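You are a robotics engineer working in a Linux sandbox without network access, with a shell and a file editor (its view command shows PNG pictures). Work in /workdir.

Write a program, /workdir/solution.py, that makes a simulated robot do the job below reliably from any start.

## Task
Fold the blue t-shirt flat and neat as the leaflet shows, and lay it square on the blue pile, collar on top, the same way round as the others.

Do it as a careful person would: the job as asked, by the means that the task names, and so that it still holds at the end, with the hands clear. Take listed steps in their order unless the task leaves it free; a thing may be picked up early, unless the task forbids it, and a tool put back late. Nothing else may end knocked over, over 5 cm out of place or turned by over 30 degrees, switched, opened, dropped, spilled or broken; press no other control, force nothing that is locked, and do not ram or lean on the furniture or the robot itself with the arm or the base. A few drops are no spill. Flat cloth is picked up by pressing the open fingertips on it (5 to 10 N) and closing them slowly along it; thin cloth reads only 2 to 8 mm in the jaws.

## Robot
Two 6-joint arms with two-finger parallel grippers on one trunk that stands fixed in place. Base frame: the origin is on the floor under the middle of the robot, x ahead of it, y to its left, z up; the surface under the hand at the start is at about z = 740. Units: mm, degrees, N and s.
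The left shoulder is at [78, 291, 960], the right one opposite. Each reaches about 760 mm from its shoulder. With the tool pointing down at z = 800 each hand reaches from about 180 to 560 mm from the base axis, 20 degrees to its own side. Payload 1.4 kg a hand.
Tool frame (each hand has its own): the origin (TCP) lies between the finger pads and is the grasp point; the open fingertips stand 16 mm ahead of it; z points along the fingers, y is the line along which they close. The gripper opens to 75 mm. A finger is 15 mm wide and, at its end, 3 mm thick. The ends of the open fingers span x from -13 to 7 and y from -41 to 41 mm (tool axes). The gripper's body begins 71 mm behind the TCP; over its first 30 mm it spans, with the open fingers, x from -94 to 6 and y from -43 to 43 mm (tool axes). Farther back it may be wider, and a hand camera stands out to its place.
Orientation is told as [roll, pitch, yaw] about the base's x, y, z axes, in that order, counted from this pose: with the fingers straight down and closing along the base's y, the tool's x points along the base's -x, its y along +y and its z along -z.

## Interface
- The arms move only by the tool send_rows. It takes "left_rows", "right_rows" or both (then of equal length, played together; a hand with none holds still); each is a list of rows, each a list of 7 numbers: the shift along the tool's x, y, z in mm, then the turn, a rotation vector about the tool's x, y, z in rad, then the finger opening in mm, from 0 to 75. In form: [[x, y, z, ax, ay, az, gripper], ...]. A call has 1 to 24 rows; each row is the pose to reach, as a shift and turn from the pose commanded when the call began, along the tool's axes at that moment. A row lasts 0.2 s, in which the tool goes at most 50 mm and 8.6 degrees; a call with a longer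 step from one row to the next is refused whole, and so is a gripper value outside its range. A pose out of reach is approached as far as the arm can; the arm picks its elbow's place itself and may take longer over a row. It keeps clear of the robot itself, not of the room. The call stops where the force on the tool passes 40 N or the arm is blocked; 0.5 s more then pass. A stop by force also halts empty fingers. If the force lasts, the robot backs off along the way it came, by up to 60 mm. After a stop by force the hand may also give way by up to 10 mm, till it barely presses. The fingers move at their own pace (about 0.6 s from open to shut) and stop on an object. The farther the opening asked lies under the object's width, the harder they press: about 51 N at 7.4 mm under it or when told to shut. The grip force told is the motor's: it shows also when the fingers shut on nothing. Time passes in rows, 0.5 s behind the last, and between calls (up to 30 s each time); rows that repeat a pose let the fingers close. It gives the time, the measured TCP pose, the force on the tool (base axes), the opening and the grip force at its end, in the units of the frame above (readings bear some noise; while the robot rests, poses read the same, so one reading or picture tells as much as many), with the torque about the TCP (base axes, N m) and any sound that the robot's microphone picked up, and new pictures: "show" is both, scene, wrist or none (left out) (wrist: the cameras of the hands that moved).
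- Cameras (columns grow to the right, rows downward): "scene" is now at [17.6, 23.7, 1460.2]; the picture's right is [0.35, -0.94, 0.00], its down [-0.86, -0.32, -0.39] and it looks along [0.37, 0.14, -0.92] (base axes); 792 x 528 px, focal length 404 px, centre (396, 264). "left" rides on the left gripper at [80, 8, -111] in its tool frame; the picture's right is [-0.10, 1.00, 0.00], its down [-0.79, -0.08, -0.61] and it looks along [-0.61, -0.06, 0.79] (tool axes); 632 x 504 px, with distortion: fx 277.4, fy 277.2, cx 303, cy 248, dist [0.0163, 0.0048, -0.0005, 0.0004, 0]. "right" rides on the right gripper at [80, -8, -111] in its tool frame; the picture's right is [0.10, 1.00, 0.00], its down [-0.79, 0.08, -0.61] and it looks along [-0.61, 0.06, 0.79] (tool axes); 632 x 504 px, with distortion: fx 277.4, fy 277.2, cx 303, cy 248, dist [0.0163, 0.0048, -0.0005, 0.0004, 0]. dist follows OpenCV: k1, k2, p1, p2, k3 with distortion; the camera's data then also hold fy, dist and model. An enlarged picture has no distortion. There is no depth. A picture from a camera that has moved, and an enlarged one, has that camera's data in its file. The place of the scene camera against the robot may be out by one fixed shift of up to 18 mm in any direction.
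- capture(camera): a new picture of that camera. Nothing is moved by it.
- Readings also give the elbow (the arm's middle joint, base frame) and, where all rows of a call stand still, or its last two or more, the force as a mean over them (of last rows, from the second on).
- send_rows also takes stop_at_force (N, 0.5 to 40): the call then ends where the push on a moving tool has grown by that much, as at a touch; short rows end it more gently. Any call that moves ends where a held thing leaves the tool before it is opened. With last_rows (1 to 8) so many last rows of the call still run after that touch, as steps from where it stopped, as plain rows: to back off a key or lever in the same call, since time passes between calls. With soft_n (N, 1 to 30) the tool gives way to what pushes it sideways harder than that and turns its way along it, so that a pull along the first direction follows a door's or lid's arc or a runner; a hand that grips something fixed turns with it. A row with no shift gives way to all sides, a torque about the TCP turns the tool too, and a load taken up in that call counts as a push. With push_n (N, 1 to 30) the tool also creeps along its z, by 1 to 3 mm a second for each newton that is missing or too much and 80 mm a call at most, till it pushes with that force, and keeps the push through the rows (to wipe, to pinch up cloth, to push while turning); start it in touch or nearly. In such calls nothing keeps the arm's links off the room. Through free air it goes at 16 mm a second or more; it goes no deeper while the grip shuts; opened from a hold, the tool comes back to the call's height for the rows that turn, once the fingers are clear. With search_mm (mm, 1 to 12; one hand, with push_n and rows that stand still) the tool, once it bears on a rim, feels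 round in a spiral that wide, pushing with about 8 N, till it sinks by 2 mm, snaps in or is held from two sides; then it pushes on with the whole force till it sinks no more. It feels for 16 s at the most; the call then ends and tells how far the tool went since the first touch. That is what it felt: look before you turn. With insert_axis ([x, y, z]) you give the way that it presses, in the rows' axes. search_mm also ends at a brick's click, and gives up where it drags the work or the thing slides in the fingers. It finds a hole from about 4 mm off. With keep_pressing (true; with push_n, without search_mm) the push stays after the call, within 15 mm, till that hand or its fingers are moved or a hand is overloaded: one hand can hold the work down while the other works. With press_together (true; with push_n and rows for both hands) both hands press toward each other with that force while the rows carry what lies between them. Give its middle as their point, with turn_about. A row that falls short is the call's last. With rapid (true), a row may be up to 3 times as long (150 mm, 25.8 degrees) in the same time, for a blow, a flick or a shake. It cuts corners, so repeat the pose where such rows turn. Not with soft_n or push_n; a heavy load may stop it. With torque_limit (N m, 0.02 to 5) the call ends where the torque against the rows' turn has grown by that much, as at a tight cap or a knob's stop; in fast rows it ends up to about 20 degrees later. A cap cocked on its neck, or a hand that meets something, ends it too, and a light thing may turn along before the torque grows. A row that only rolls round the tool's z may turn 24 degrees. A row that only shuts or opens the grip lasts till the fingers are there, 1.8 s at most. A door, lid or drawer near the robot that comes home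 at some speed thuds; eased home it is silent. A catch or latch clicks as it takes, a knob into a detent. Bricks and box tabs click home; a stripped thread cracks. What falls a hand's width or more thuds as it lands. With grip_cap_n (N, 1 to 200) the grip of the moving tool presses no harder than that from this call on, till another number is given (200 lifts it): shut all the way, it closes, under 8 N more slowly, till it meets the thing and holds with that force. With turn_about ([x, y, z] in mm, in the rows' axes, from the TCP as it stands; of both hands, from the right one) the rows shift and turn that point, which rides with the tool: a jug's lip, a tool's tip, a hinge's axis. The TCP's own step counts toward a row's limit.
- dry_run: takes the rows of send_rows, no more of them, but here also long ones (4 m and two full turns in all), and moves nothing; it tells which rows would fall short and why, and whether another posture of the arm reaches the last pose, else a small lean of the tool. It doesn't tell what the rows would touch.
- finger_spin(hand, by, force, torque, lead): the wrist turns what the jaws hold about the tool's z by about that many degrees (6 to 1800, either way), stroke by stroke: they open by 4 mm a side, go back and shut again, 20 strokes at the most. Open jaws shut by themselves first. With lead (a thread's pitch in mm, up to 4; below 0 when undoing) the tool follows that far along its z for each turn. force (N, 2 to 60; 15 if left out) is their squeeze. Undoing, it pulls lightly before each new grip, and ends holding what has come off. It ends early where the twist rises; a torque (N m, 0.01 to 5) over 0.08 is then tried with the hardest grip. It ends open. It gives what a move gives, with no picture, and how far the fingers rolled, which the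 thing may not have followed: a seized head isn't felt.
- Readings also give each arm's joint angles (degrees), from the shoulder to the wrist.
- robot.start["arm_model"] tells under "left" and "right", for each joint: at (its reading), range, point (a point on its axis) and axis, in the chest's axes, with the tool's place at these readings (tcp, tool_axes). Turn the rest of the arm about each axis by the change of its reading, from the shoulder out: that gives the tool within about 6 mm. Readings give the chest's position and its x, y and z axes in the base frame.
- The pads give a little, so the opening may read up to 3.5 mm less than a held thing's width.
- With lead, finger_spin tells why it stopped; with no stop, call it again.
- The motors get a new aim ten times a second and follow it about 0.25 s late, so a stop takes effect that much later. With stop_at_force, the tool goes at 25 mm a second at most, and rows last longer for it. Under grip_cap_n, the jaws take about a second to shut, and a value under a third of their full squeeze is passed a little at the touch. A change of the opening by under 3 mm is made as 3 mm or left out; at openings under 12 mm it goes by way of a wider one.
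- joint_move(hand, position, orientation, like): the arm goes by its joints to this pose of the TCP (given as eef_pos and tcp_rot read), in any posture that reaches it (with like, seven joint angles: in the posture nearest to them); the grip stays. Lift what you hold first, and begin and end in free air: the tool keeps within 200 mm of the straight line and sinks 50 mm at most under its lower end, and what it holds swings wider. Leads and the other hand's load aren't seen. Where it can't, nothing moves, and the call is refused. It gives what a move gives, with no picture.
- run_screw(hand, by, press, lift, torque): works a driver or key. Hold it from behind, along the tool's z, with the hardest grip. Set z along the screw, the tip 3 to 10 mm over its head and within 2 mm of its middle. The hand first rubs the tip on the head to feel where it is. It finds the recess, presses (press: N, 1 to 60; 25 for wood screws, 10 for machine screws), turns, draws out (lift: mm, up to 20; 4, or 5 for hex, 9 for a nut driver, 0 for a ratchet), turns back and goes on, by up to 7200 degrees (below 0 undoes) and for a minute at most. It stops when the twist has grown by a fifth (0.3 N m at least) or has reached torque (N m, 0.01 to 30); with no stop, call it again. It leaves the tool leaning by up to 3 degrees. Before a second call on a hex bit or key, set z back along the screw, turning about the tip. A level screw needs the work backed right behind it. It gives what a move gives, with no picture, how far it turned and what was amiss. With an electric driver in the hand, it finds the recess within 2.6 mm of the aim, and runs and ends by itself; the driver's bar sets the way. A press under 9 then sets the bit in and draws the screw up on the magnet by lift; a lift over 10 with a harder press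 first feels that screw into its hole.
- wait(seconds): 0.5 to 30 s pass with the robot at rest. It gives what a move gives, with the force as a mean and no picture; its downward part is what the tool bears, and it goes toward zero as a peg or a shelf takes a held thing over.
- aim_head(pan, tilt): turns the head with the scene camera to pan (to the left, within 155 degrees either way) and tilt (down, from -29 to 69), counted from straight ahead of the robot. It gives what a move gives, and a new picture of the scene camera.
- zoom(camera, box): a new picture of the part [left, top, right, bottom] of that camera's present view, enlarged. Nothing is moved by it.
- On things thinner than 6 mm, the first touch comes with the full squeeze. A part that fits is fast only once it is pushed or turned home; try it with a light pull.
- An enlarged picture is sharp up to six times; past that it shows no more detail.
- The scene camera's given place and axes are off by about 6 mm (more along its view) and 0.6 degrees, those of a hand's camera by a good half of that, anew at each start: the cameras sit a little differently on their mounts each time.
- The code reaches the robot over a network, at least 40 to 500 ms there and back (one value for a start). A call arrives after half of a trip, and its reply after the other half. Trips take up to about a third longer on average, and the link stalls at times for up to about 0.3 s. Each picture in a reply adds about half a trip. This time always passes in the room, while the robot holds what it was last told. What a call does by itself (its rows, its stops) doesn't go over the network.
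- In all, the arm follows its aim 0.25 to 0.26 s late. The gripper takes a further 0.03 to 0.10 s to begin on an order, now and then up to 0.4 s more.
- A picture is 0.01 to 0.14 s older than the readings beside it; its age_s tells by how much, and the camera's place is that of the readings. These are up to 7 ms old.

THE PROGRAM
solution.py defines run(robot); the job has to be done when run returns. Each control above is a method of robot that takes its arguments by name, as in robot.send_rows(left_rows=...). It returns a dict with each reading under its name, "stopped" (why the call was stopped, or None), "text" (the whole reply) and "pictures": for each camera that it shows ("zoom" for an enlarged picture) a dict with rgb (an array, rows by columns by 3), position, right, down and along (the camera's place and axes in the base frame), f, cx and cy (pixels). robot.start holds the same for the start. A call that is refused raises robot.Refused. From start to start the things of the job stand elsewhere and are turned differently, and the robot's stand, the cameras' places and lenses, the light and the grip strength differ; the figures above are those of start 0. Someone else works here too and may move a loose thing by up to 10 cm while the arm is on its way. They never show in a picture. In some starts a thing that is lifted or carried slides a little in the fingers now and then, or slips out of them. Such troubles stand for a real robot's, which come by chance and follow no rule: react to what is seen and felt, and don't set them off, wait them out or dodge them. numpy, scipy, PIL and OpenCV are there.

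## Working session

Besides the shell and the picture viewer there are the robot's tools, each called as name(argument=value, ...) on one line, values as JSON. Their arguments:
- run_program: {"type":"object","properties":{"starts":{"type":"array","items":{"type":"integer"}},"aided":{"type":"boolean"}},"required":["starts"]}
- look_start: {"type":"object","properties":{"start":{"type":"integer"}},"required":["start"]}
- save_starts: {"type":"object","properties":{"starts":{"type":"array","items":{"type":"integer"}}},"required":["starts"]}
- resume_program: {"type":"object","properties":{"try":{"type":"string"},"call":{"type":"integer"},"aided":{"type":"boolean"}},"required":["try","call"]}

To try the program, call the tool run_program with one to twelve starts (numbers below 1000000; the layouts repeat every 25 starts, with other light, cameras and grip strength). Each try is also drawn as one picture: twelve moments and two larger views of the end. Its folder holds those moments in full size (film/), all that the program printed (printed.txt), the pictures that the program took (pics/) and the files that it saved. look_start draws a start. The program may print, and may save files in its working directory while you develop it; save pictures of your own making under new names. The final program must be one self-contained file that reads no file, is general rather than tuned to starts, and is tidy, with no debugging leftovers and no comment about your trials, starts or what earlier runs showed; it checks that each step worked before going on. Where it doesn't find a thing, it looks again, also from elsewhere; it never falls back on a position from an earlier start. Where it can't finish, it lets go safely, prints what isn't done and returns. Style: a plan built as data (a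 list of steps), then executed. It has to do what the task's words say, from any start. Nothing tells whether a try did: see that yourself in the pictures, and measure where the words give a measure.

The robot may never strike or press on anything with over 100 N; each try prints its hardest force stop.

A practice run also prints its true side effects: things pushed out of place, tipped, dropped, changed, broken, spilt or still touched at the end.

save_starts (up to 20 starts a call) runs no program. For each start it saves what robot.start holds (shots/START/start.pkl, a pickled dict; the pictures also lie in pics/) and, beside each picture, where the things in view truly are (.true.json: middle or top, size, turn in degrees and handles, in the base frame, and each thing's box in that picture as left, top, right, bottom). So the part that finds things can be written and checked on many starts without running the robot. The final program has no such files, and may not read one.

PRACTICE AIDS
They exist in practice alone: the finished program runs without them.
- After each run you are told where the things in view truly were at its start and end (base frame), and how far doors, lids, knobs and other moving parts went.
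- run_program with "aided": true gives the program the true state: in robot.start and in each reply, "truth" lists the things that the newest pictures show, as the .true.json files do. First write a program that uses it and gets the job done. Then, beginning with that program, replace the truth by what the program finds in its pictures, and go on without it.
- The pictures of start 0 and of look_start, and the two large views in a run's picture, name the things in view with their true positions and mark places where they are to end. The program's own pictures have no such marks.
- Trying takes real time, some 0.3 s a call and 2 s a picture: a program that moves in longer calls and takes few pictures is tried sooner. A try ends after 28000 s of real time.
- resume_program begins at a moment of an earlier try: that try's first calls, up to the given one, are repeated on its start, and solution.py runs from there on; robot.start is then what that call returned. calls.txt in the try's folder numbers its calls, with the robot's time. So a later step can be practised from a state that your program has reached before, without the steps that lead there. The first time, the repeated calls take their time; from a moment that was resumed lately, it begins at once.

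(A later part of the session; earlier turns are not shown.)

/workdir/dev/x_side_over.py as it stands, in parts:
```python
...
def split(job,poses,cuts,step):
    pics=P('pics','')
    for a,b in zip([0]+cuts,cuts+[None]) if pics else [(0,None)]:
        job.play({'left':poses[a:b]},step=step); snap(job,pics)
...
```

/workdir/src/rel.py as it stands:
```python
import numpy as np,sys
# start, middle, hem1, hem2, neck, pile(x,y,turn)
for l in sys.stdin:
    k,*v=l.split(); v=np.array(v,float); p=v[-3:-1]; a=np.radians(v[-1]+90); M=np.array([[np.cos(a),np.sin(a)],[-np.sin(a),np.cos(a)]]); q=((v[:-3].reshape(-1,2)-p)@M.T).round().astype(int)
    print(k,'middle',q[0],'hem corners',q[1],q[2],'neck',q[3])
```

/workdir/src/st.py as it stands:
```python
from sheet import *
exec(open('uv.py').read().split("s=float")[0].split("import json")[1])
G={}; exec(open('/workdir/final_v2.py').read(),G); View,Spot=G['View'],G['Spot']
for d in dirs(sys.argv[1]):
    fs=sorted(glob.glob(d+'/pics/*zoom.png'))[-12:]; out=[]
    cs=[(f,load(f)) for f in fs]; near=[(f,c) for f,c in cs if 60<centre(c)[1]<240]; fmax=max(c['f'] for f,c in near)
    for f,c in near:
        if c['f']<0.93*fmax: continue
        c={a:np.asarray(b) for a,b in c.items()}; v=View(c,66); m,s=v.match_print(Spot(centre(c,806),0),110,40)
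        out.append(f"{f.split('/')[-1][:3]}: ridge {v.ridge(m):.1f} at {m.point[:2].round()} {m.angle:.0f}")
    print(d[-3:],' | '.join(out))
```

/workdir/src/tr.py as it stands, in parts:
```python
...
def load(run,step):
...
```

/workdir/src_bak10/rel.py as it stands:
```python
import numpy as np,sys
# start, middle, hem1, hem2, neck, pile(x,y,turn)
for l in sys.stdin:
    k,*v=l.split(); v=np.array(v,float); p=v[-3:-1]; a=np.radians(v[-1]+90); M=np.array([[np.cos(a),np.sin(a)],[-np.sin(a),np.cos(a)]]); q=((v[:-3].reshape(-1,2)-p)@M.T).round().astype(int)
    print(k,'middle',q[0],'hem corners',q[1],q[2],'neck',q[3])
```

run_program(starts=[268,273,287,288,289,290,291,292,293,294,295,296])

```text
start 268: the program ran to its end; ended at 315 s after 182 calls; force stops 0; side effects: none; picture: runs/062_start268/film.png
truly, at the start (base frame, mm): blue t-shirt middle [431.0, 52.0, 742.0], its own corners (two of the hem, then the upper outer ends) [[204.0, -120.0, 742.0], [195.0, 213.0, 742.0], [539.0, 307.0, 743.0], [553.0, -197.0, 743.0]], the middle of its top edge [634.0, 57.0, 742.0], 100% lying open; folded blue t-shirt middle [376.0, 472.0, 771.0], turned -107.0 degrees; folded blue t-shirt middle [386.0, 474.0, 750.0], turned -110.0 degrees
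truly, at the end (base frame, mm): blue t-shirt middle [379.0, 463.0, 795.0], its own corners (two of the hem, then the upper outer ends) [[465.0, 476.0, 788.0], [433.0, 386.0, 783.0], [427.0, 500.0, 791.0], [425.0, 415.0, 805.0]], the middle of its top edge [499.0, 437.0, 783.0], 29% lying open; red pillar candle middle [287.0, 670.0, 771.0], turned 90.0 degrees; folded blue t-shirt middle [391.0, 456.0, 771.0], turned -101.0 degrees; folded blue t-shirt middle [400.0, 448.0, 750.0], turned -102.0 degrees; candle socket middle [287.0, 755.0, 748.0], turned 90.0 degrees; top frame middle [402.0, 710.0, 746.0], turned -90.0 degrees
The shirt is folded and lies on the pile.

start 273: the program ran to its end; ended at 435 s after 214 calls; force stops 0; side effects: none; picture: runs/062_start273/film.png
truly, at the start (base frame, mm): blue t-shirt middle [404.0, 54.0, 742.0], its own corners (two of the hem, then the upper outer ends) [[177.0, -118.0, 742.0], [168.0, 215.0, 742.0], [513.0, 309.0, 743.0], [525.0, -195.0, 743.0]], the middle of its top edge [607.0, 59.0, 742.0], 100% lying open; folded blue t-shirt middle [348.0, 474.0, 771.0], turned -80.0 degrees; folded blue t-shirt middle [359.0, 486.0, 750.0], turned -83.0 degrees
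truly, at the end (base frame, mm): blue t-shirt middle [350.0, 479.0, 794.0], its own corners (two of the hem, then the upper outer ends) [[422.0, 519.0, 790.0], [444.0, 444.0, 795.0], [403.0, 525.0, 793.0], [394.0, 444.0, 803.0]], the middle of its top edge [471.0, 504.0, 782.0], 30% lying open; red pillar candle middle [237.0, 670.0, 771.0], turned 90.0 degrees; folded blue t-shirt middle [361.0, 466.0, 771.0], turned -80.0 degrees; folded blue t-shirt middle [373.0, 473.0, 750.0], turned -81.0 degrees; candle socket middle [237.0, 755.0, 748.0], turned 90.0 degrees; top frame middle [352.0, 710.0, 746.0], turned -90.0 degrees
The shirt is folded and lies on the pile.

start 287: the program ran to its end; ended at 339 s after 165 calls; force stops 0; side effects: none; picture: runs/062_start287/film.png
truly, at the start (base frame, mm): blue t-shirt middle [528.0, 100.0, 742.0], its own corners (two of the hem, then the upper outer ends) [[297.0, -66.0, 742.0], [296.0, 267.0, 742.0], [643.0, 353.0, 743.0], [643.0, -152.0, 743.0]], the middle of its top edge [731.0, 100.0, 742.0], 100% lying open; folded blue t-shirt middle [468.0, 488.0, 771.0], turned -60.0 degrees; folded blue t-shirt middle [474.0, 493.0, 750.0], turned -63.0 degrees
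truly, at the end (base frame, mm): blue t-shirt middle [455.0, 495.0, 792.0], its own corners (two of the hem, then the upper outer ends) [[477.0, 618.0, 784.0], [572.0, 503.0, 785.0], [490.0, 551.0, 787.0], [507.0, 481.0, 794.0]], the middle of its top edge [545.0, 572.0, 783.0], 31% lying open; red pillar candle middle [337.0, 720.0, 771.0], turned 90.0 degrees; folded blue t-shirt middle [467.0, 493.0, 771.0], turned -55.0 degrees; folded blue t-shirt middle [482.0, 489.0, 750.0], turned -62.0 degrees; candle socket middle [337.0, 805.0, 748.0], turned 90.0 degrees
The shirt is folded and lies on the pile.

start 288: the program ran to its end; ended at 318 s after 195 calls; force stops 0; side effects: none; picture: runs/062_start288/film.png
truly, at the start (base frame, mm): blue t-shirt middle [408.0, 23.0, 742.0], its own corners (two of the hem, then the upper outer ends) [[175.0, -142.0, 742.0], [178.0, 191.0, 742.0], [525.0, 275.0, 743.0], [521.0, -230.0, 743.0]], the middle of its top edge [611.0, 22.0, 742.0], 100% lying open; folded blue t-shirt middle [374.0, 436.0, 771.0], turned -101.0 degrees; folded blue t-shirt middle [383.0, 434.0, 750.0], turned -103.0 degrees; leaflet middle [732.0, 385.0, 873.0], turned -94.0 degrees
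truly, at the end (base frame, mm): blue t-shirt middle [361.0, 427.0, 798.0], its own corners (two of the hem, then the upper outer ends) [[448.0, 505.0, 783.0], [416.0, 356.0, 794.0], [410.0, 482.0, 794.0], [379.0, 362.0, 811.0]], the middle of its top edge [483.0, 412.0, 783.0], 28% lying open; red pillar candle middle [237.0, 620.0, 771.0], turned 90.0 degrees; candle socket middle [237.0, 705.0, 748.0], turned 90.0 degrees; folded blue t-shirt middle [380.0, 423.0, 771.0], turned -96.0 degrees; top frame middle [352.0, 660.0, 746.0], turned -90.0 degrees; folded blue t-shirt middle [388.0, 418.0, 750.0], turned -97.0 degrees; lantern base middle [357.0, 830.0, 752.0], turned -90.0 degrees
The shirt is folded and lies on the pile.

start 289: the program ran to its end; ended at 260 s after 144 calls; force stops 0; side effects: none; picture: runs/062_start289/film.png
truly, at the start (base frame, mm): blue t-shirt middle [528.0, 100.0, 742.0], its own corners (two of the hem, then the upper outer ends) [[297.0, -67.0, 742.0], [297.0, 266.0, 742.0], [643.0, 352.0, 743.0], [643.0, -152.0, 743.0]], the middle of its top edge [731.0, 100.0, 742.0], 100% lying open; folded blue t-shirt middle [423.0, 475.0, 771.0], turned -90.0 degrees; folded blue t-shirt middle [433.0, 477.0, 750.0], turned -93.0 degrees
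truly, at the end (base frame, mm): blue t-shirt middle [441.0, 479.0, 792.0], its own corners (two of the hem, then the upper outer ends) [[521.0, 551.0, 785.0], [538.0, 407.0, 791.0], [514.0, 496.0, 788.0], [476.0, 434.0, 793.0]], the middle of its top edge [563.0, 473.0, 782.0], 31% lying open; red pillar candle middle [337.0, 720.0, 771.0], turned 90.0 degrees; folded blue t-shirt middle [450.0, 467.0, 771.0], turned -92.0 degrees; folded blue t-shirt middle [459.0, 465.0, 750.0], turned -94.0 degrees; candle socket middle [337.0, 805.0, 748.0], turned 90.0 degrees
The shirt is folded and lies on the pile.

start 290: the program ran to its end; ended at 329 s after 164 calls; force stops 0; side effects: none; picture: runs/062_start290/film.png
truly, at the start (base frame, mm): blue t-shirt middle [456.0, -60.0, 742.0], its own corners (two of the hem, then the upper outer ends) [[221.0, -221.0, 742.0], [229.0, 112.0, 742.0], [575.0, 188.0, 742.0], [565.0, -315.0, 743.0]], the middle of its top edge [659.0, -65.0, 742.0], 100% lying open; folded blue t-shirt middle [470.0, 322.0, 771.0], turned -74.0 degrees; folded blue t-shirt middle [480.0, 334.0, 750.0], turned -76.0 degrees
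truly, at the end (base frame, mm): blue t-shirt middle [471.0, 319.0, 793.0], its own corners (two of the hem, then the upper outer ends) [[534.0, 374.0, 786.0], [584.0, 305.0, 786.0], [507.0, 363.0, 802.0], [528.0, 303.0, 787.0]], the middle of its top edge [588.0, 347.0, 784.0], 30% lying open; red pillar candle middle [287.0, 570.0, 771.0], turned 90.0 degrees; candle socket middle [287.0, 655.0, 748.0], turned 90.0 degrees; top frame middle [402.0, 610.0, 746.0], turned -90.0 degrees; folded blue t-shirt middle [475.0, 323.0, 771.0], turned -75.0 degrees; lantern base middle [407.0, 780.0, 752.0], turned -90.0 degrees
The shirt is folded and lies on the pile.

start 291: the program ran to its end; ended at 262 s after 164 calls; force stops 0; side effects: none; picture: runs/062_start291/film.png
truly, at the start (base frame, mm): blue t-shirt middle [428.0, 0.0, 742.0], its own corners (two of the hem, then the upper outer ends) [[197.0, -167.0, 742.0], [197.0, 166.0, 742.0], [543.0, 252.0, 743.0], [543.0, -252.0, 743.0]], the middle of its top edge [631.0, 0.0, 742.0], 100% lying open; folded blue t-shirt middle [400.0, 425.0, 771.0], turned -108.0 degrees; folded blue t-shirt middle [410.0, 427.0, 750.0], turned -111.0 degrees
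truly, at the end (base frame, mm): blue t-shirt middle [404.0, 423.0, 792.0], its own corners (two of the hem, then the upper outer ends) [[508.0, 472.0, 785.0], [488.0, 361.0, 790.0], [456.0, 453.0, 787.0], [426.0, 366.0, 796.0]], the middle of its top edge [520.0, 393.0, 783.0], 30% lying open; red pillar candle middle [237.0, 620.0, 771.0], turned 90.0 degrees; candle socket middle [237.0, 705.0, 748.0], turned 90.0 degrees; top frame middle [352.0, 660.0, 746.0], turned -90.0 degrees; folded blue t-shirt middle [411.0, 413.0, 771.0], turned -103.0 degrees; folded blue t-shirt middle [420.0, 406.0, 750.0], turned -104.0 degrees; lantern base middle [357.0, 830.0, 752.0], turned -90.0 degrees
The shirt is folded and lies on the pile.

start 292: the program ran to its end; ended at 237 s after 139 calls; force stops 0; side effects: none; picture: runs/062_start292/film.png
truly, at the start (base frame, mm): blue t-shirt middle [497.0, 55.0, 742.0], its own corners (two of the hem, then the upper outer ends) [[260.0, -103.0, 742.0], [272.0, 230.0, 742.0], [621.0, 303.0, 743.0], [603.0, -202.0, 743.0]], the middle of its top edge [700.0, 47.0, 742.0], 100% lying open; folded blue t-shirt middle [397.0, 413.0, 771.0], turned -96.0 degrees; folded blue t-shirt middle [407.0, 410.0, 750.0], turned -99.0 degrees
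truly, at the end (base frame, mm): blue t-shirt middle [389.0, 409.0, 794.0], its own corners (two of the hem, then the upper outer ends) [[488.0, 457.0, 783.0], [472.0, 344.0, 789.0], [434.0, 452.0, 792.0], [424.0, 362.0, 797.0]], the middle of its top edge [507.0, 396.0, 783.0], 29% lying open; red pillar candle middle [337.0, 670.0, 771.0], turned 90.0 degrees; folded blue t-shirt middle [400.0, 405.0, 771.0], turned -94.0 degrees; folded blue t-shirt middle [409.0, 402.0, 750.0], turned -95.0 degrees; candle socket middle [337.0, 755.0, 748.0], turned 90.0 degrees; top frame middle [452.0, 710.0, 746.0], turned -90.0 degrees
The shirt is folded and lies on the pile.

start 293: the program ran to its end; ended at 284 s after 185 calls; force stops 0; side effects: none; picture: runs/062_start293/film.png
truly, at the start (base frame, mm): blue t-shirt middle [431.0, 52.0, 742.0], its own corners (two of the hem, then the upper outer ends) [[204.0, -120.0, 742.0], [195.0, 213.0, 742.0], [539.0, 307.0, 743.0], [553.0, -197.0, 743.0]], the middle of its top edge [634.0, 57.0, 742.0], 100% lying open; folded blue t-shirt middle [376.0, 472.0, 771.0], turned -107.0 degrees; folded blue t-shirt middle [386.0, 474.0, 750.0], turned -110.0 degrees
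truly, at the end (base frame, mm): blue t-shirt middle [378.0, 460.0, 795.0], its own corners (two of the hem, then the upper outer ends) [[481.0, 491.0, 789.0], [468.0, 400.0, 789.0], [422.0, 497.0, 791.0], [412.0, 407.0, 810.0]], the middle of its top edge [492.0, 442.0, 783.0], 28% lying open; red pillar candle middle [287.0, 670.0, 771.0], turned 90.0 degrees; folded blue t-shirt middle [390.0, 452.0, 771.0], turned -100.0 degrees; folded blue t-shirt middle [399.0, 444.0, 750.0], turned -100.0 degrees; candle socket middle [287.0, 755.0, 748.0], turned 90.0 degrees; top frame middle [402.0, 710.0, 746.0], turned -90.0 degrees
The shirt is folded and lies on the pile.

start 294: the program ran to its end; ended at 315 s after 197 calls; force stops 0; side effects: none; picture: runs/062_start294/film.png
truly, at the start (base frame, mm): blue t-shirt middle [410.0, -55.0, 742.0], its own corners (two of the hem, then the upper outer ends) [[176.0, -218.0, 742.0], [181.0, 115.0, 742.0], [529.0, 195.0, 743.0], [521.0, -309.0, 743.0]], the middle of its top edge [613.0, -58.0, 742.0], 100% lying open; folded blue t-shirt middle [327.0, 365.0, 771.0], turned -113.0 degrees; folded blue t-shirt middle [336.0, 370.0, 750.0], turned -116.0 degrees
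truly, at the end (base frame, mm): blue t-shirt middle [337.0, 350.0, 793.0], its own corners (two of the hem, then the upper outer ends) [[433.0, 404.0, 785.0], [422.0, 271.0, 786.0], [405.0, 369.0, 792.0], [377.0, 308.0, 789.0]], the middle of its top edge [450.0, 316.0, 783.0], 31% lying open; red pillar candle middle [237.0, 570.0, 771.0], turned 90.0 degrees; candle socket middle [237.0, 655.0, 748.0], turned 90.0 degrees; top frame middle [352.0, 610.0, 746.0], turned -90.0 degrees; folded blue t-shirt middle [345.0, 349.0, 771.0], turned -103.0 degrees; folded blue t-shirt middle [355.0, 344.0, 750.0], turned -104.0 degrees; lantern base middle [357.0, 780.0, 752.0], turned -90.0 degrees; lantern roof middle [497.0, 610.0, 772.0], turned -90.0 degrees
The shirt is folded and lies on the pile.

start 295: the program ran to its end; ended at 276 s after 168 calls; force stops 0; side effects: none; picture: runs/062_start295/film.png
truly, at the start (base frame, mm): blue t-shirt middle [412.0, -56.0, 742.0], its own corners (two of the hem, then the upper outer ends) [[179.0, -221.0, 742.0], [182.0, 112.0, 742.0], [529.0, 195.0, 743.0], [525.0, -309.0, 743.0]], the middle of its top edge [615.0, -58.0, 742.0], 100% lying open; folded blue t-shirt middle [367.0, 316.0, 771.0], turned -78.0 degrees; folded blue t-shirt middle [378.0, 328.0, 750.0], turned -81.0 degrees
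truly, at the end (base frame, mm): blue t-shirt middle [352.0, 312.0, 794.0], its own corners (two of the hem, then the upper outer ends) [[430.0, 385.0, 790.0], [454.0, 297.0, 789.0], [384.0, 363.0, 801.0], [411.0, 285.0, 791.0]], the middle of its top edge [465.0, 342.0, 783.0], 29% lying open; red pillar candle middle [237.0, 570.0, 771.0], turned 90.0 degrees; candle socket middle [237.0, 655.0, 748.0], turned 90.0 degrees; top frame middle [352.0, 610.0, 746.0], turned -90.0 degrees; folded blue t-shirt middle [362.0, 309.0, 771.0], turned -74.0 degrees; folded blue t-shirt middle [373.0, 313.0, 750.0], turned -76.0 degrees; lantern base middle [357.0, 780.0, 752.0], turned -90.0 degrees; lantern roof middle [497.0, 610.0, 772.0], turned -90.0 degrees
The shirt is folded and lies on the pile.

start 296: the program ran to its end; ended at 264 s after 179 calls; force stops 0; side effects: none; picture: runs/062_start296/film.png
truly, at the start (base frame, mm): blue t-shirt middle [428.0, 0.0, 742.0], its own corners (two of the hem, then the upper outer ends) [[197.0, -167.0, 742.0], [197.0, 166.0, 742.0], [543.0, 252.0, 743.0], [543.0, -252.0, 743.0]], the middle of its top edge [631.0, 0.0, 742.0], 100% lying open; folded blue t-shirt middle [407.0, 397.0, 771.0], turned -100.0 degrees; folded blue t-shirt middle [416.0, 395.0, 750.0], turned -102.0 degrees; leaflet middle [718.0, 356.0, 873.0], turned -89.0 degrees
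truly, at the end (base frame, mm): blue t-shirt middle [405.0, 387.0, 794.0], its own corners (two of the hem, then the upper outer ends) [[502.0, 422.0, 787.0], [483.0, 327.0, 785.0], [467.0, 421.0, 799.0], [439.0, 328.0, 796.0]], the middle of its top edge [521.0, 365.0, 783.0], 27% lying open; red pillar candle middle [237.0, 620.0, 771.0], turned 90.0 degrees; candle socket middle [237.0, 705.0, 748.0], turned 90.0 degrees; top frame middle [352.0, 660.0, 746.0], turned -90.0 degrees; folded blue t-shirt middle [417.0, 380.0, 771.0], turned -99.0 degrees; folded blue t-shirt middle [426.0, 370.0, 750.0], turned -100.0 degrees; lantern base middle [357.0, 830.0, 752.0], turned -90.0 degrees
The shirt is folded and lies on the pile.
```

```bash
cd /workdir; cmp solution.py final_v3.py && echo same; cd /workdir/src; python3 uv.py 062 "" 0.95; python3 st.py 062; python3 rel.py <<'EOF'
268 379 463 465 476 433 386 499 437 391 456 -101
273 350 479 422 519 444 444 471 504 361 466 -80
287 455 495 477 618 572 503 545 572 467 493 -55
288 361 427 448 505 416 356 483 412 380 423 -96
289 441 479 521 551 538 407 563 473 450 467 -92
290 471 319 534 374 584 305 588 347 475 323 -75
291 404 423 508 472 488 361 520 393 411 413 -103
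292 389 409 488 457 472 344 507 396 400 405 -94
293 378 460 481 491 468 400 492 442 390 452 -100
294 337 350 433 404 422 271 450 316 345 349 -103
295 352 312 430 385 454 297 465 342 362 309 -74
296 405 387 502 422 483 327 521 365 417 380 -99
EOF
```

```text
same
268 202: ridge 1.0 at [314. 198.] 1 | 203: ridge 0.9 at [314. 198.] 1 | 205: ridge -0.0 at [313. 198.] 1
273 238: ridge 2.7 at [354. 176.] 1 | 239: ridge 2.8 at [354. 176.] 1 | 240: ridge 2.8 at [354. 176.] 1
287 159: ridge 0.9 at [482. 209.] -2 | 160: ridge 0.8 at [482. 209.] -2 | 174: ridge -0.5 at [486. 204.] -8
288 212: ridge -0.9 at [320. 174.] 4 | 213: ridge -0.9 at [320. 174.] 4 | 214: ridge -1.0 at [319. 174.] 5
289 159: ridge 2.3 at [383. 172.] -6 | 160: ridge 2.5 at [383. 172.] -6 | 161: ridge 2.4 at [383. 172.] -6
290 156: ridge -1.0 at [456. 182.] -7 | 157: ridge -1.0 at [457. 182.] -7 | 169: ridge 0.0 at [459. 184.] -5 | 185: ridge 1.0 at [454. 185.] -3
291 180: ridge 2.1 at [334. 196.] -1 | 181: ridge 3.1 at [334. 196.] -0 | 182: ridge 3.1 at [334. 196.] -0
292 152: ridge -1.0 at [346. 181.] -0 | 153: ridge -1.0 at [346. 181.] -0 | 154: ridge -1.0 at [346. 181.] -0
293 201: ridge 2.3 at [325. 166.] 3 | 203: ridge 2.2 at [325. 166.] 3 | 204: ridge 2.2 at [324. 166.] 2
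294 199: ridge 0.0 at [290. 160.] 2 | 200: ridge 0.0 at [289. 160.] 2 | 201: ridge 0.0 at [289. 160.] 2
295 185: ridge 2.2 at [345. 183.] 3 | 186: ridge 2.3 at [345. 183.] 3 | 187: ridge 2.2 at [345. 183.] 3
296 194: ridge -1.5 at [344. 178.] -1 | 195: ridge -1.4 at [343. 178.] -2 | 196: ridge -1.5 at [344. 178.] -1
268 middle [-13   5] hem corners [69 34] [ 55 -61] neck [110   2]
273 middle [-9 15] hem corners [69 42] [ 78 -36] neck [115  18]
287 middle [-9  9] hem corners [80 97] [ 92 -52] neck [109  20]
288 middle [-19   2] hem corners [59 89] [ 43 -63] neck [104   0]
289 middle [-9 12] hem corners [68 86] [ 90 -57] neck [113  10]
290 middle [-5 -3] hem corners [70 34] [101 -46] neck [115  -6]
291 middle [-9  8] hem corners [81 79] [ 87 -33] neck [111   5]
292 middle [-11   3] hem corners [84 58] [ 76 -56] neck [107  -2]
293 middle [-13   6] hem corners [83 54] [ 86 -38] neck [102   8]
294 middle [-8 -1] hem corners [73 73] [ 93 -59] neck [110  -9]
295 middle [-9  6] hem corners [86 54] [ 85 -37] neck [108   3]
296 middle [-13   5] hem corners [77 55] [ 73 -42] neck [105   1]
```

View /workdir/pics/m.png

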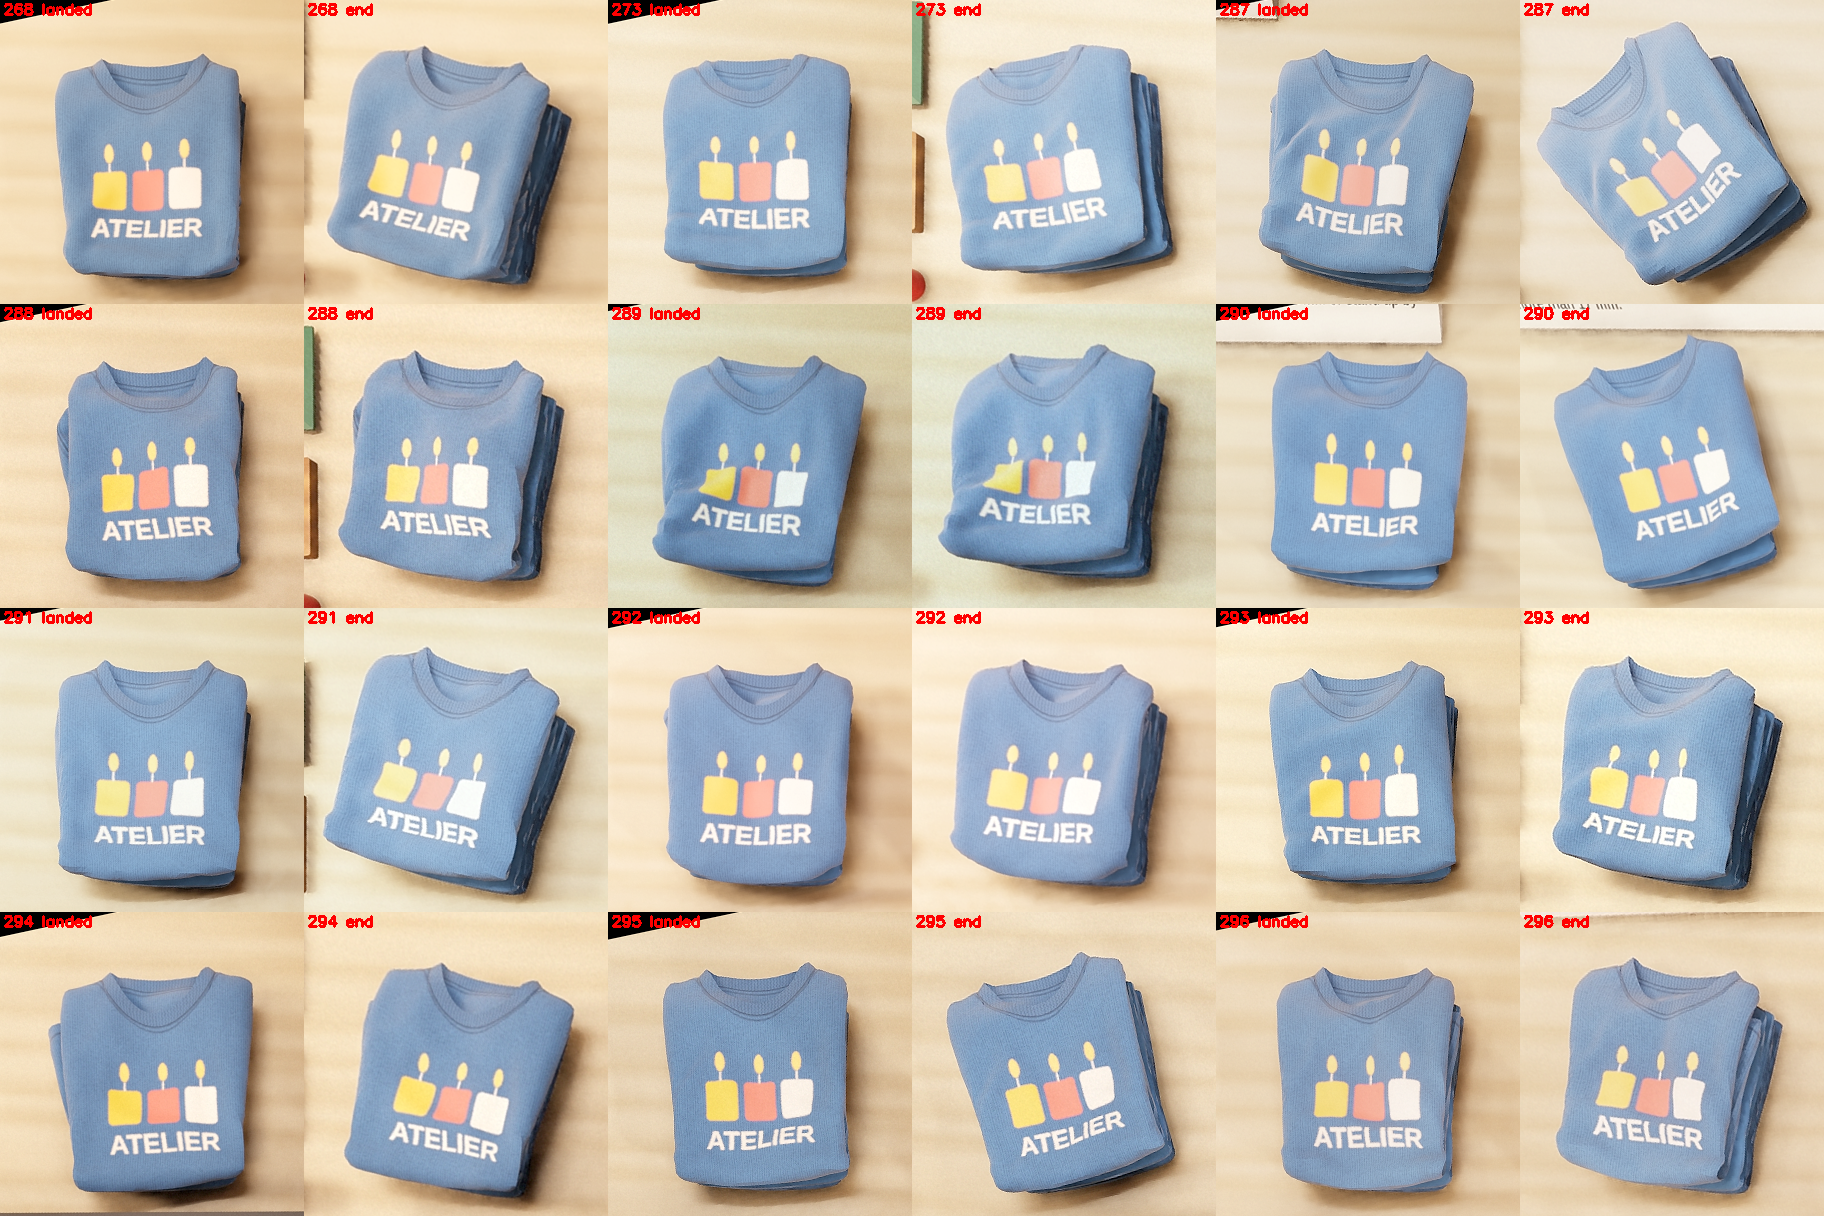

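```bash
cd /workdir; ls; ls -d */062* 2>/dev/null | head -20; cat src/rel.py; cat src/uv.py | head -50
```

```text
__pycache__
dev
final_v1.py
final_v2.py
final_v3.py
pics
runs
shots
solution.py
src
src_bak1
src_bak10
src_bak2
src_bak3
src_bak4
src_bak5
src_bak6
src_bak7
src_bak8
src_bak9
start0
tab.py
runs/062_start268
runs/062_start273
runs/062_start287
runs/062_start288
runs/062_start289
runs/062_start290
runs/062_start291
runs/062_start292
runs/062_start293
runs/062_start294
runs/062_start295
runs/062_start296
import numpy as np,sys
# start, middle, hem1, hem2, neck, pile(x,y,turn)
for l in sys.stdin:
    k,*v=l.split(); v=np.array(v,float); p=v[-3:-1]; a=np.radians(v[-1]+90); M=np.array([[np.cos(a),np.sin(a)],[-np.sin(a),np.cos(a)]]); q=((v[:-3].reshape(-1,2)-p)@M.T).round().astype(int)
    print(k,'middle',q[0],'hem corners',q[1],q[2],'neck',q[3])
"""uv.py RUN [starts] [scale]: landing view (from above) and end view of unaided tries"""
from sheet import *
import json
def centre(c,z=795):
    h,w=c['rgb'].shape[:2]; r=np.array(c['along'])+(w/2-c['cx'])/c['f']*np.array(c['right'])+(h/2-c['cy'])/c['f']*np.array(c['down']); p=np.array(c['position']); return p+r*(z-p[2])/r[2]
def mid(c,g):
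    im=top(c,795,int(g[0])-220,int(g[0])+220,int(g[1])-220,int(g[1])+220,1,False).astype(float); m=(im[...,2]-im[...,0])/(im[...,2]+im[...,0]+25)>.06
    i,j=np.nonzero(m); return (int(g[0]+220-np.median(i)),int(g[1]+220-np.median(j))) if len(i) else (int(g[0]),int(g[1]))
s=float(sys.argv[3]) if len(sys.argv)>3 else .95; ims=[]; H=160
for d in dirs(sys.argv[1],sys.argv[2] if len(sys.argv)>2 and sys.argv[2] else None):
    cs=[load(f) for f in sorted(glob.glob(d+'/pics/*zoom.png'))[-9:]]; near=[c for c in cs if centre(c)[1]<215][-2:]
    for n,c in (('landed',max(near[::-1],key=lambda c:c['f'])),('end',cs[-1])):
        x,y=mid(c,centre(c)); im=top(c,795,x-H,x+H,y-H,y+H,s,False); im=(255*(im/255.)**.8).astype(np.uint8)
        cv2.putText(im,d.split('start')[1]+' '+n,(3,14),0,.5,(255,0,0),2); ims.append(im)
cols=6 if len(ims)>4 else len(ims)
while len(ims)%cols: ims.append(ims[0]*0)
h=min(min(i.shape[:2]) for i in ims); ims=[i[:h,:h] for i in ims]
cv2.imwrite('/workdir/pics/m.png',np.vstack([np.hstack(ims[i:i+cols]) for i in range(0,len(ims),cols)])[:,:,::-1])
```

```bash
cd /workdir; ls runs/062_start287 runs/062_start287/film; cat runs/062_start287/printed.txt; grep -n -i "size" shots/0/*.true.json 2>/dev/null | head -3; python3 - <<'EOF'
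import glob,json
fs=sorted(glob.glob('/workdir/shots/*/**/*scene*.true.json',recursive=True))
print(len(fs))
for f in fs[:25]:
    t=json.load(open(f))
    L=t if isinstance(t,list) else t.get('things',t)
    for o in L:
        s=json.dumps(o)
        if 'pile' in s and 'blue' in s: print(f.split('/')[3], s[:260])
EOF
```

```text
runs/062_start287:
calls.txt
film
film.png
pics
printed.txt
solution.py

runs/062_start287/film:
00_0s.png
01_19s.png
02_40s.png
03_61s.png
04_79s.png
05_103s.png
06_123s.png
07_160s.png
08_195s.png
09_230s.png
10_288s.png
11_339s.png
The shirt is folded and lies on the pile.
38
```

```bash
cd /workdir/src; python3 uv.py 062 287,288,289,294 1.9 2>&1 | tail -2; cat sheet.py | head -40
```

```text
"""sheet.py RUN steps(comma; step index[:nth zoom]) x0 x1 y0 y1 scale cols z [starts]  -- top views of the zooms taken in those steps"""
import sys,glob,re,cv2,numpy as np
sys.path.insert(0,'/workdir/dev'); from rect import load,top
def zooms(d):
    out={}; step=None; fs=sorted(glob.glob(d+'/pics/*zoom.png')); i=0; err=np.zeros(3)
    for l in open(d+'/log.txt'):
        if l.startswith('STEP'):
            step=int(l.split()[1])
            if 'error [' in l: err=np.array(l.split('error [')[1].split(']')[0].split(),float)
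        if l.startswith('zoom call'):
            if i<len(fs): out.setdefault(step,[]).append(fs[i])
            i+=1
    return out,err
def dirs(runs,starts=None):
    ds=[d for r in runs.split(',') for d in sorted(glob.glob(f'/workdir/runs/{r}_*'),key=lambda d:int(d.split('start')[1]))]
    return [d for d in ds if not starts or d.split('start')[1] in starts.split(',')]
if __name__=='__main__':
    x0,x1,y0,y1=map(int,sys.argv[3:7]); s=float(sys.argv[7]); cols=int(sys.argv[8]); z=float(sys.argv[9]); ims=[]
    for d in dirs(sys.argv[1],sys.argv[10] if len(sys.argv)>10 else None):
        Z,err=zooms(d)
        for st in sys.argv[2].split(','):
            k,n=(list(map(int,st.split(':')))+[0])[:2]
            try: c=load(Z[k][n])
            except (KeyError,IndexError): continue
            c['position']=c['position']-err; im=top(c,z,x0,x1,y0,y1,s); im=(255*(im/255.)**.8).astype(np.uint8)
            cv2.putText(im,d.split('/')[-1].replace('_start','/')+':'+st,(30,30),0,.5,(255,255,0),2); ims.append(im)
    while len(ims)%cols: ims.append(ims[0]*0)
    cv2.imwrite('/workdir/pics/m.png',np.vstack([np.hstack(ims[i:i+cols]) for i in range(0,len(ims),cols)])[:,:,::-1])
```

View /workdir/pics/m.png

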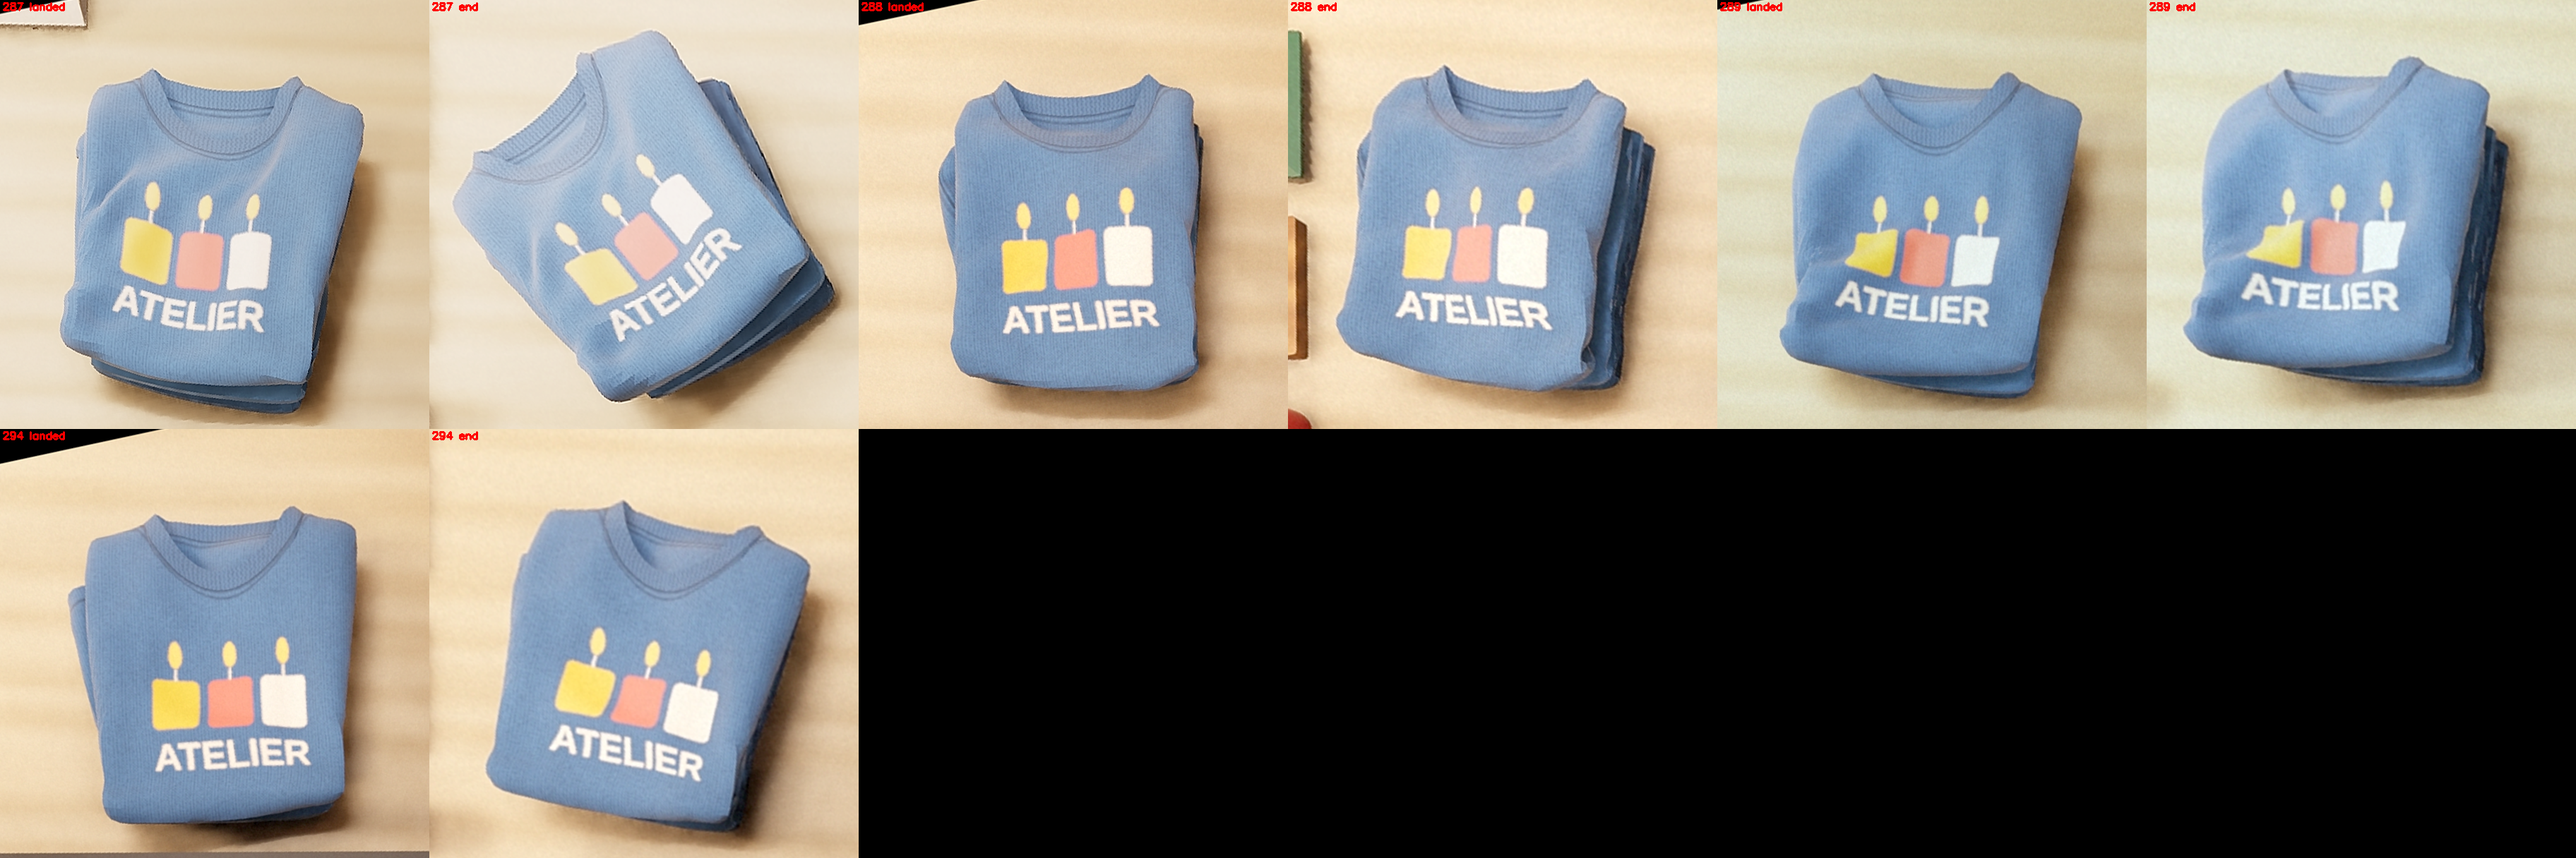

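```bash
cd /workdir; f=$(ls shots/0/pics/*scene*.true.json 2>/dev/null | head -1); echo $f; ls shots | head -40 | tr '\n' ' '; python3 - <<'EOF'
import glob,json
fs=sorted(glob.glob('/workdir/shots/*/**/*scene*.true.json',recursive=True))
print(json.dumps(json.load(open(fs[0])))[:2500])
EOF
python3 -c "
from PIL import Image
for s in (287,288,289,294): print(Image.open(f'/workdir/runs/062_start{s}/film.png').size)"
```

```text
shots/0/pics/000_scene.true.json
0 1 10 105 11 12 13 130 14 15 155 16 17 18 19 2 20 21 22 23 24 26 28 3 30 36 4 41 46 5 51 53 55 6 7 8 80 9 {"time_s": 0.0, "things": [{"name": "blue t-shirt", "centre": [484.0, 55.0, 742.0], "corners": [[238.0, 199.0, 741.0], [269.0, -133.0, 742.0], [622.0, -186.0, 743.0], [575.0, 317.0, 743.0]], "top_z": 748.0, "own_corners": [[269.0, -133.0, 742.0], [238.0, 199.0, 741.0], [575.0, 317.0, 743.0], [622.0, -186.0, 743.0]], "lies_open": 1.0, "neck": [686.0, 74.0, 742.0], "box": [356, 118, 585, 324]}, {"name": "folded blue t-shirt", "centre": [532.0, 446.0, 771.0], "size": [189.0, 229.0, 21.0], "yaw": -89.0, "tilt": 0, "foot_top_z": [761.0, 782.0], "box": [249, 88, 356, 173]}, {"name": "folded blue t-shirt", "centre": [542.0, 450.0, 750.0], "size": [189.0, 229.0, 21.0], "yaw": -92.0, "tilt": 0, "foot_top_z": [738.0, 762.0], "box": [251, 112, 356, 176]}]}
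(1280, 1000)
(1280, 1000)
(1280, 1000)
(1280, 1000)
```

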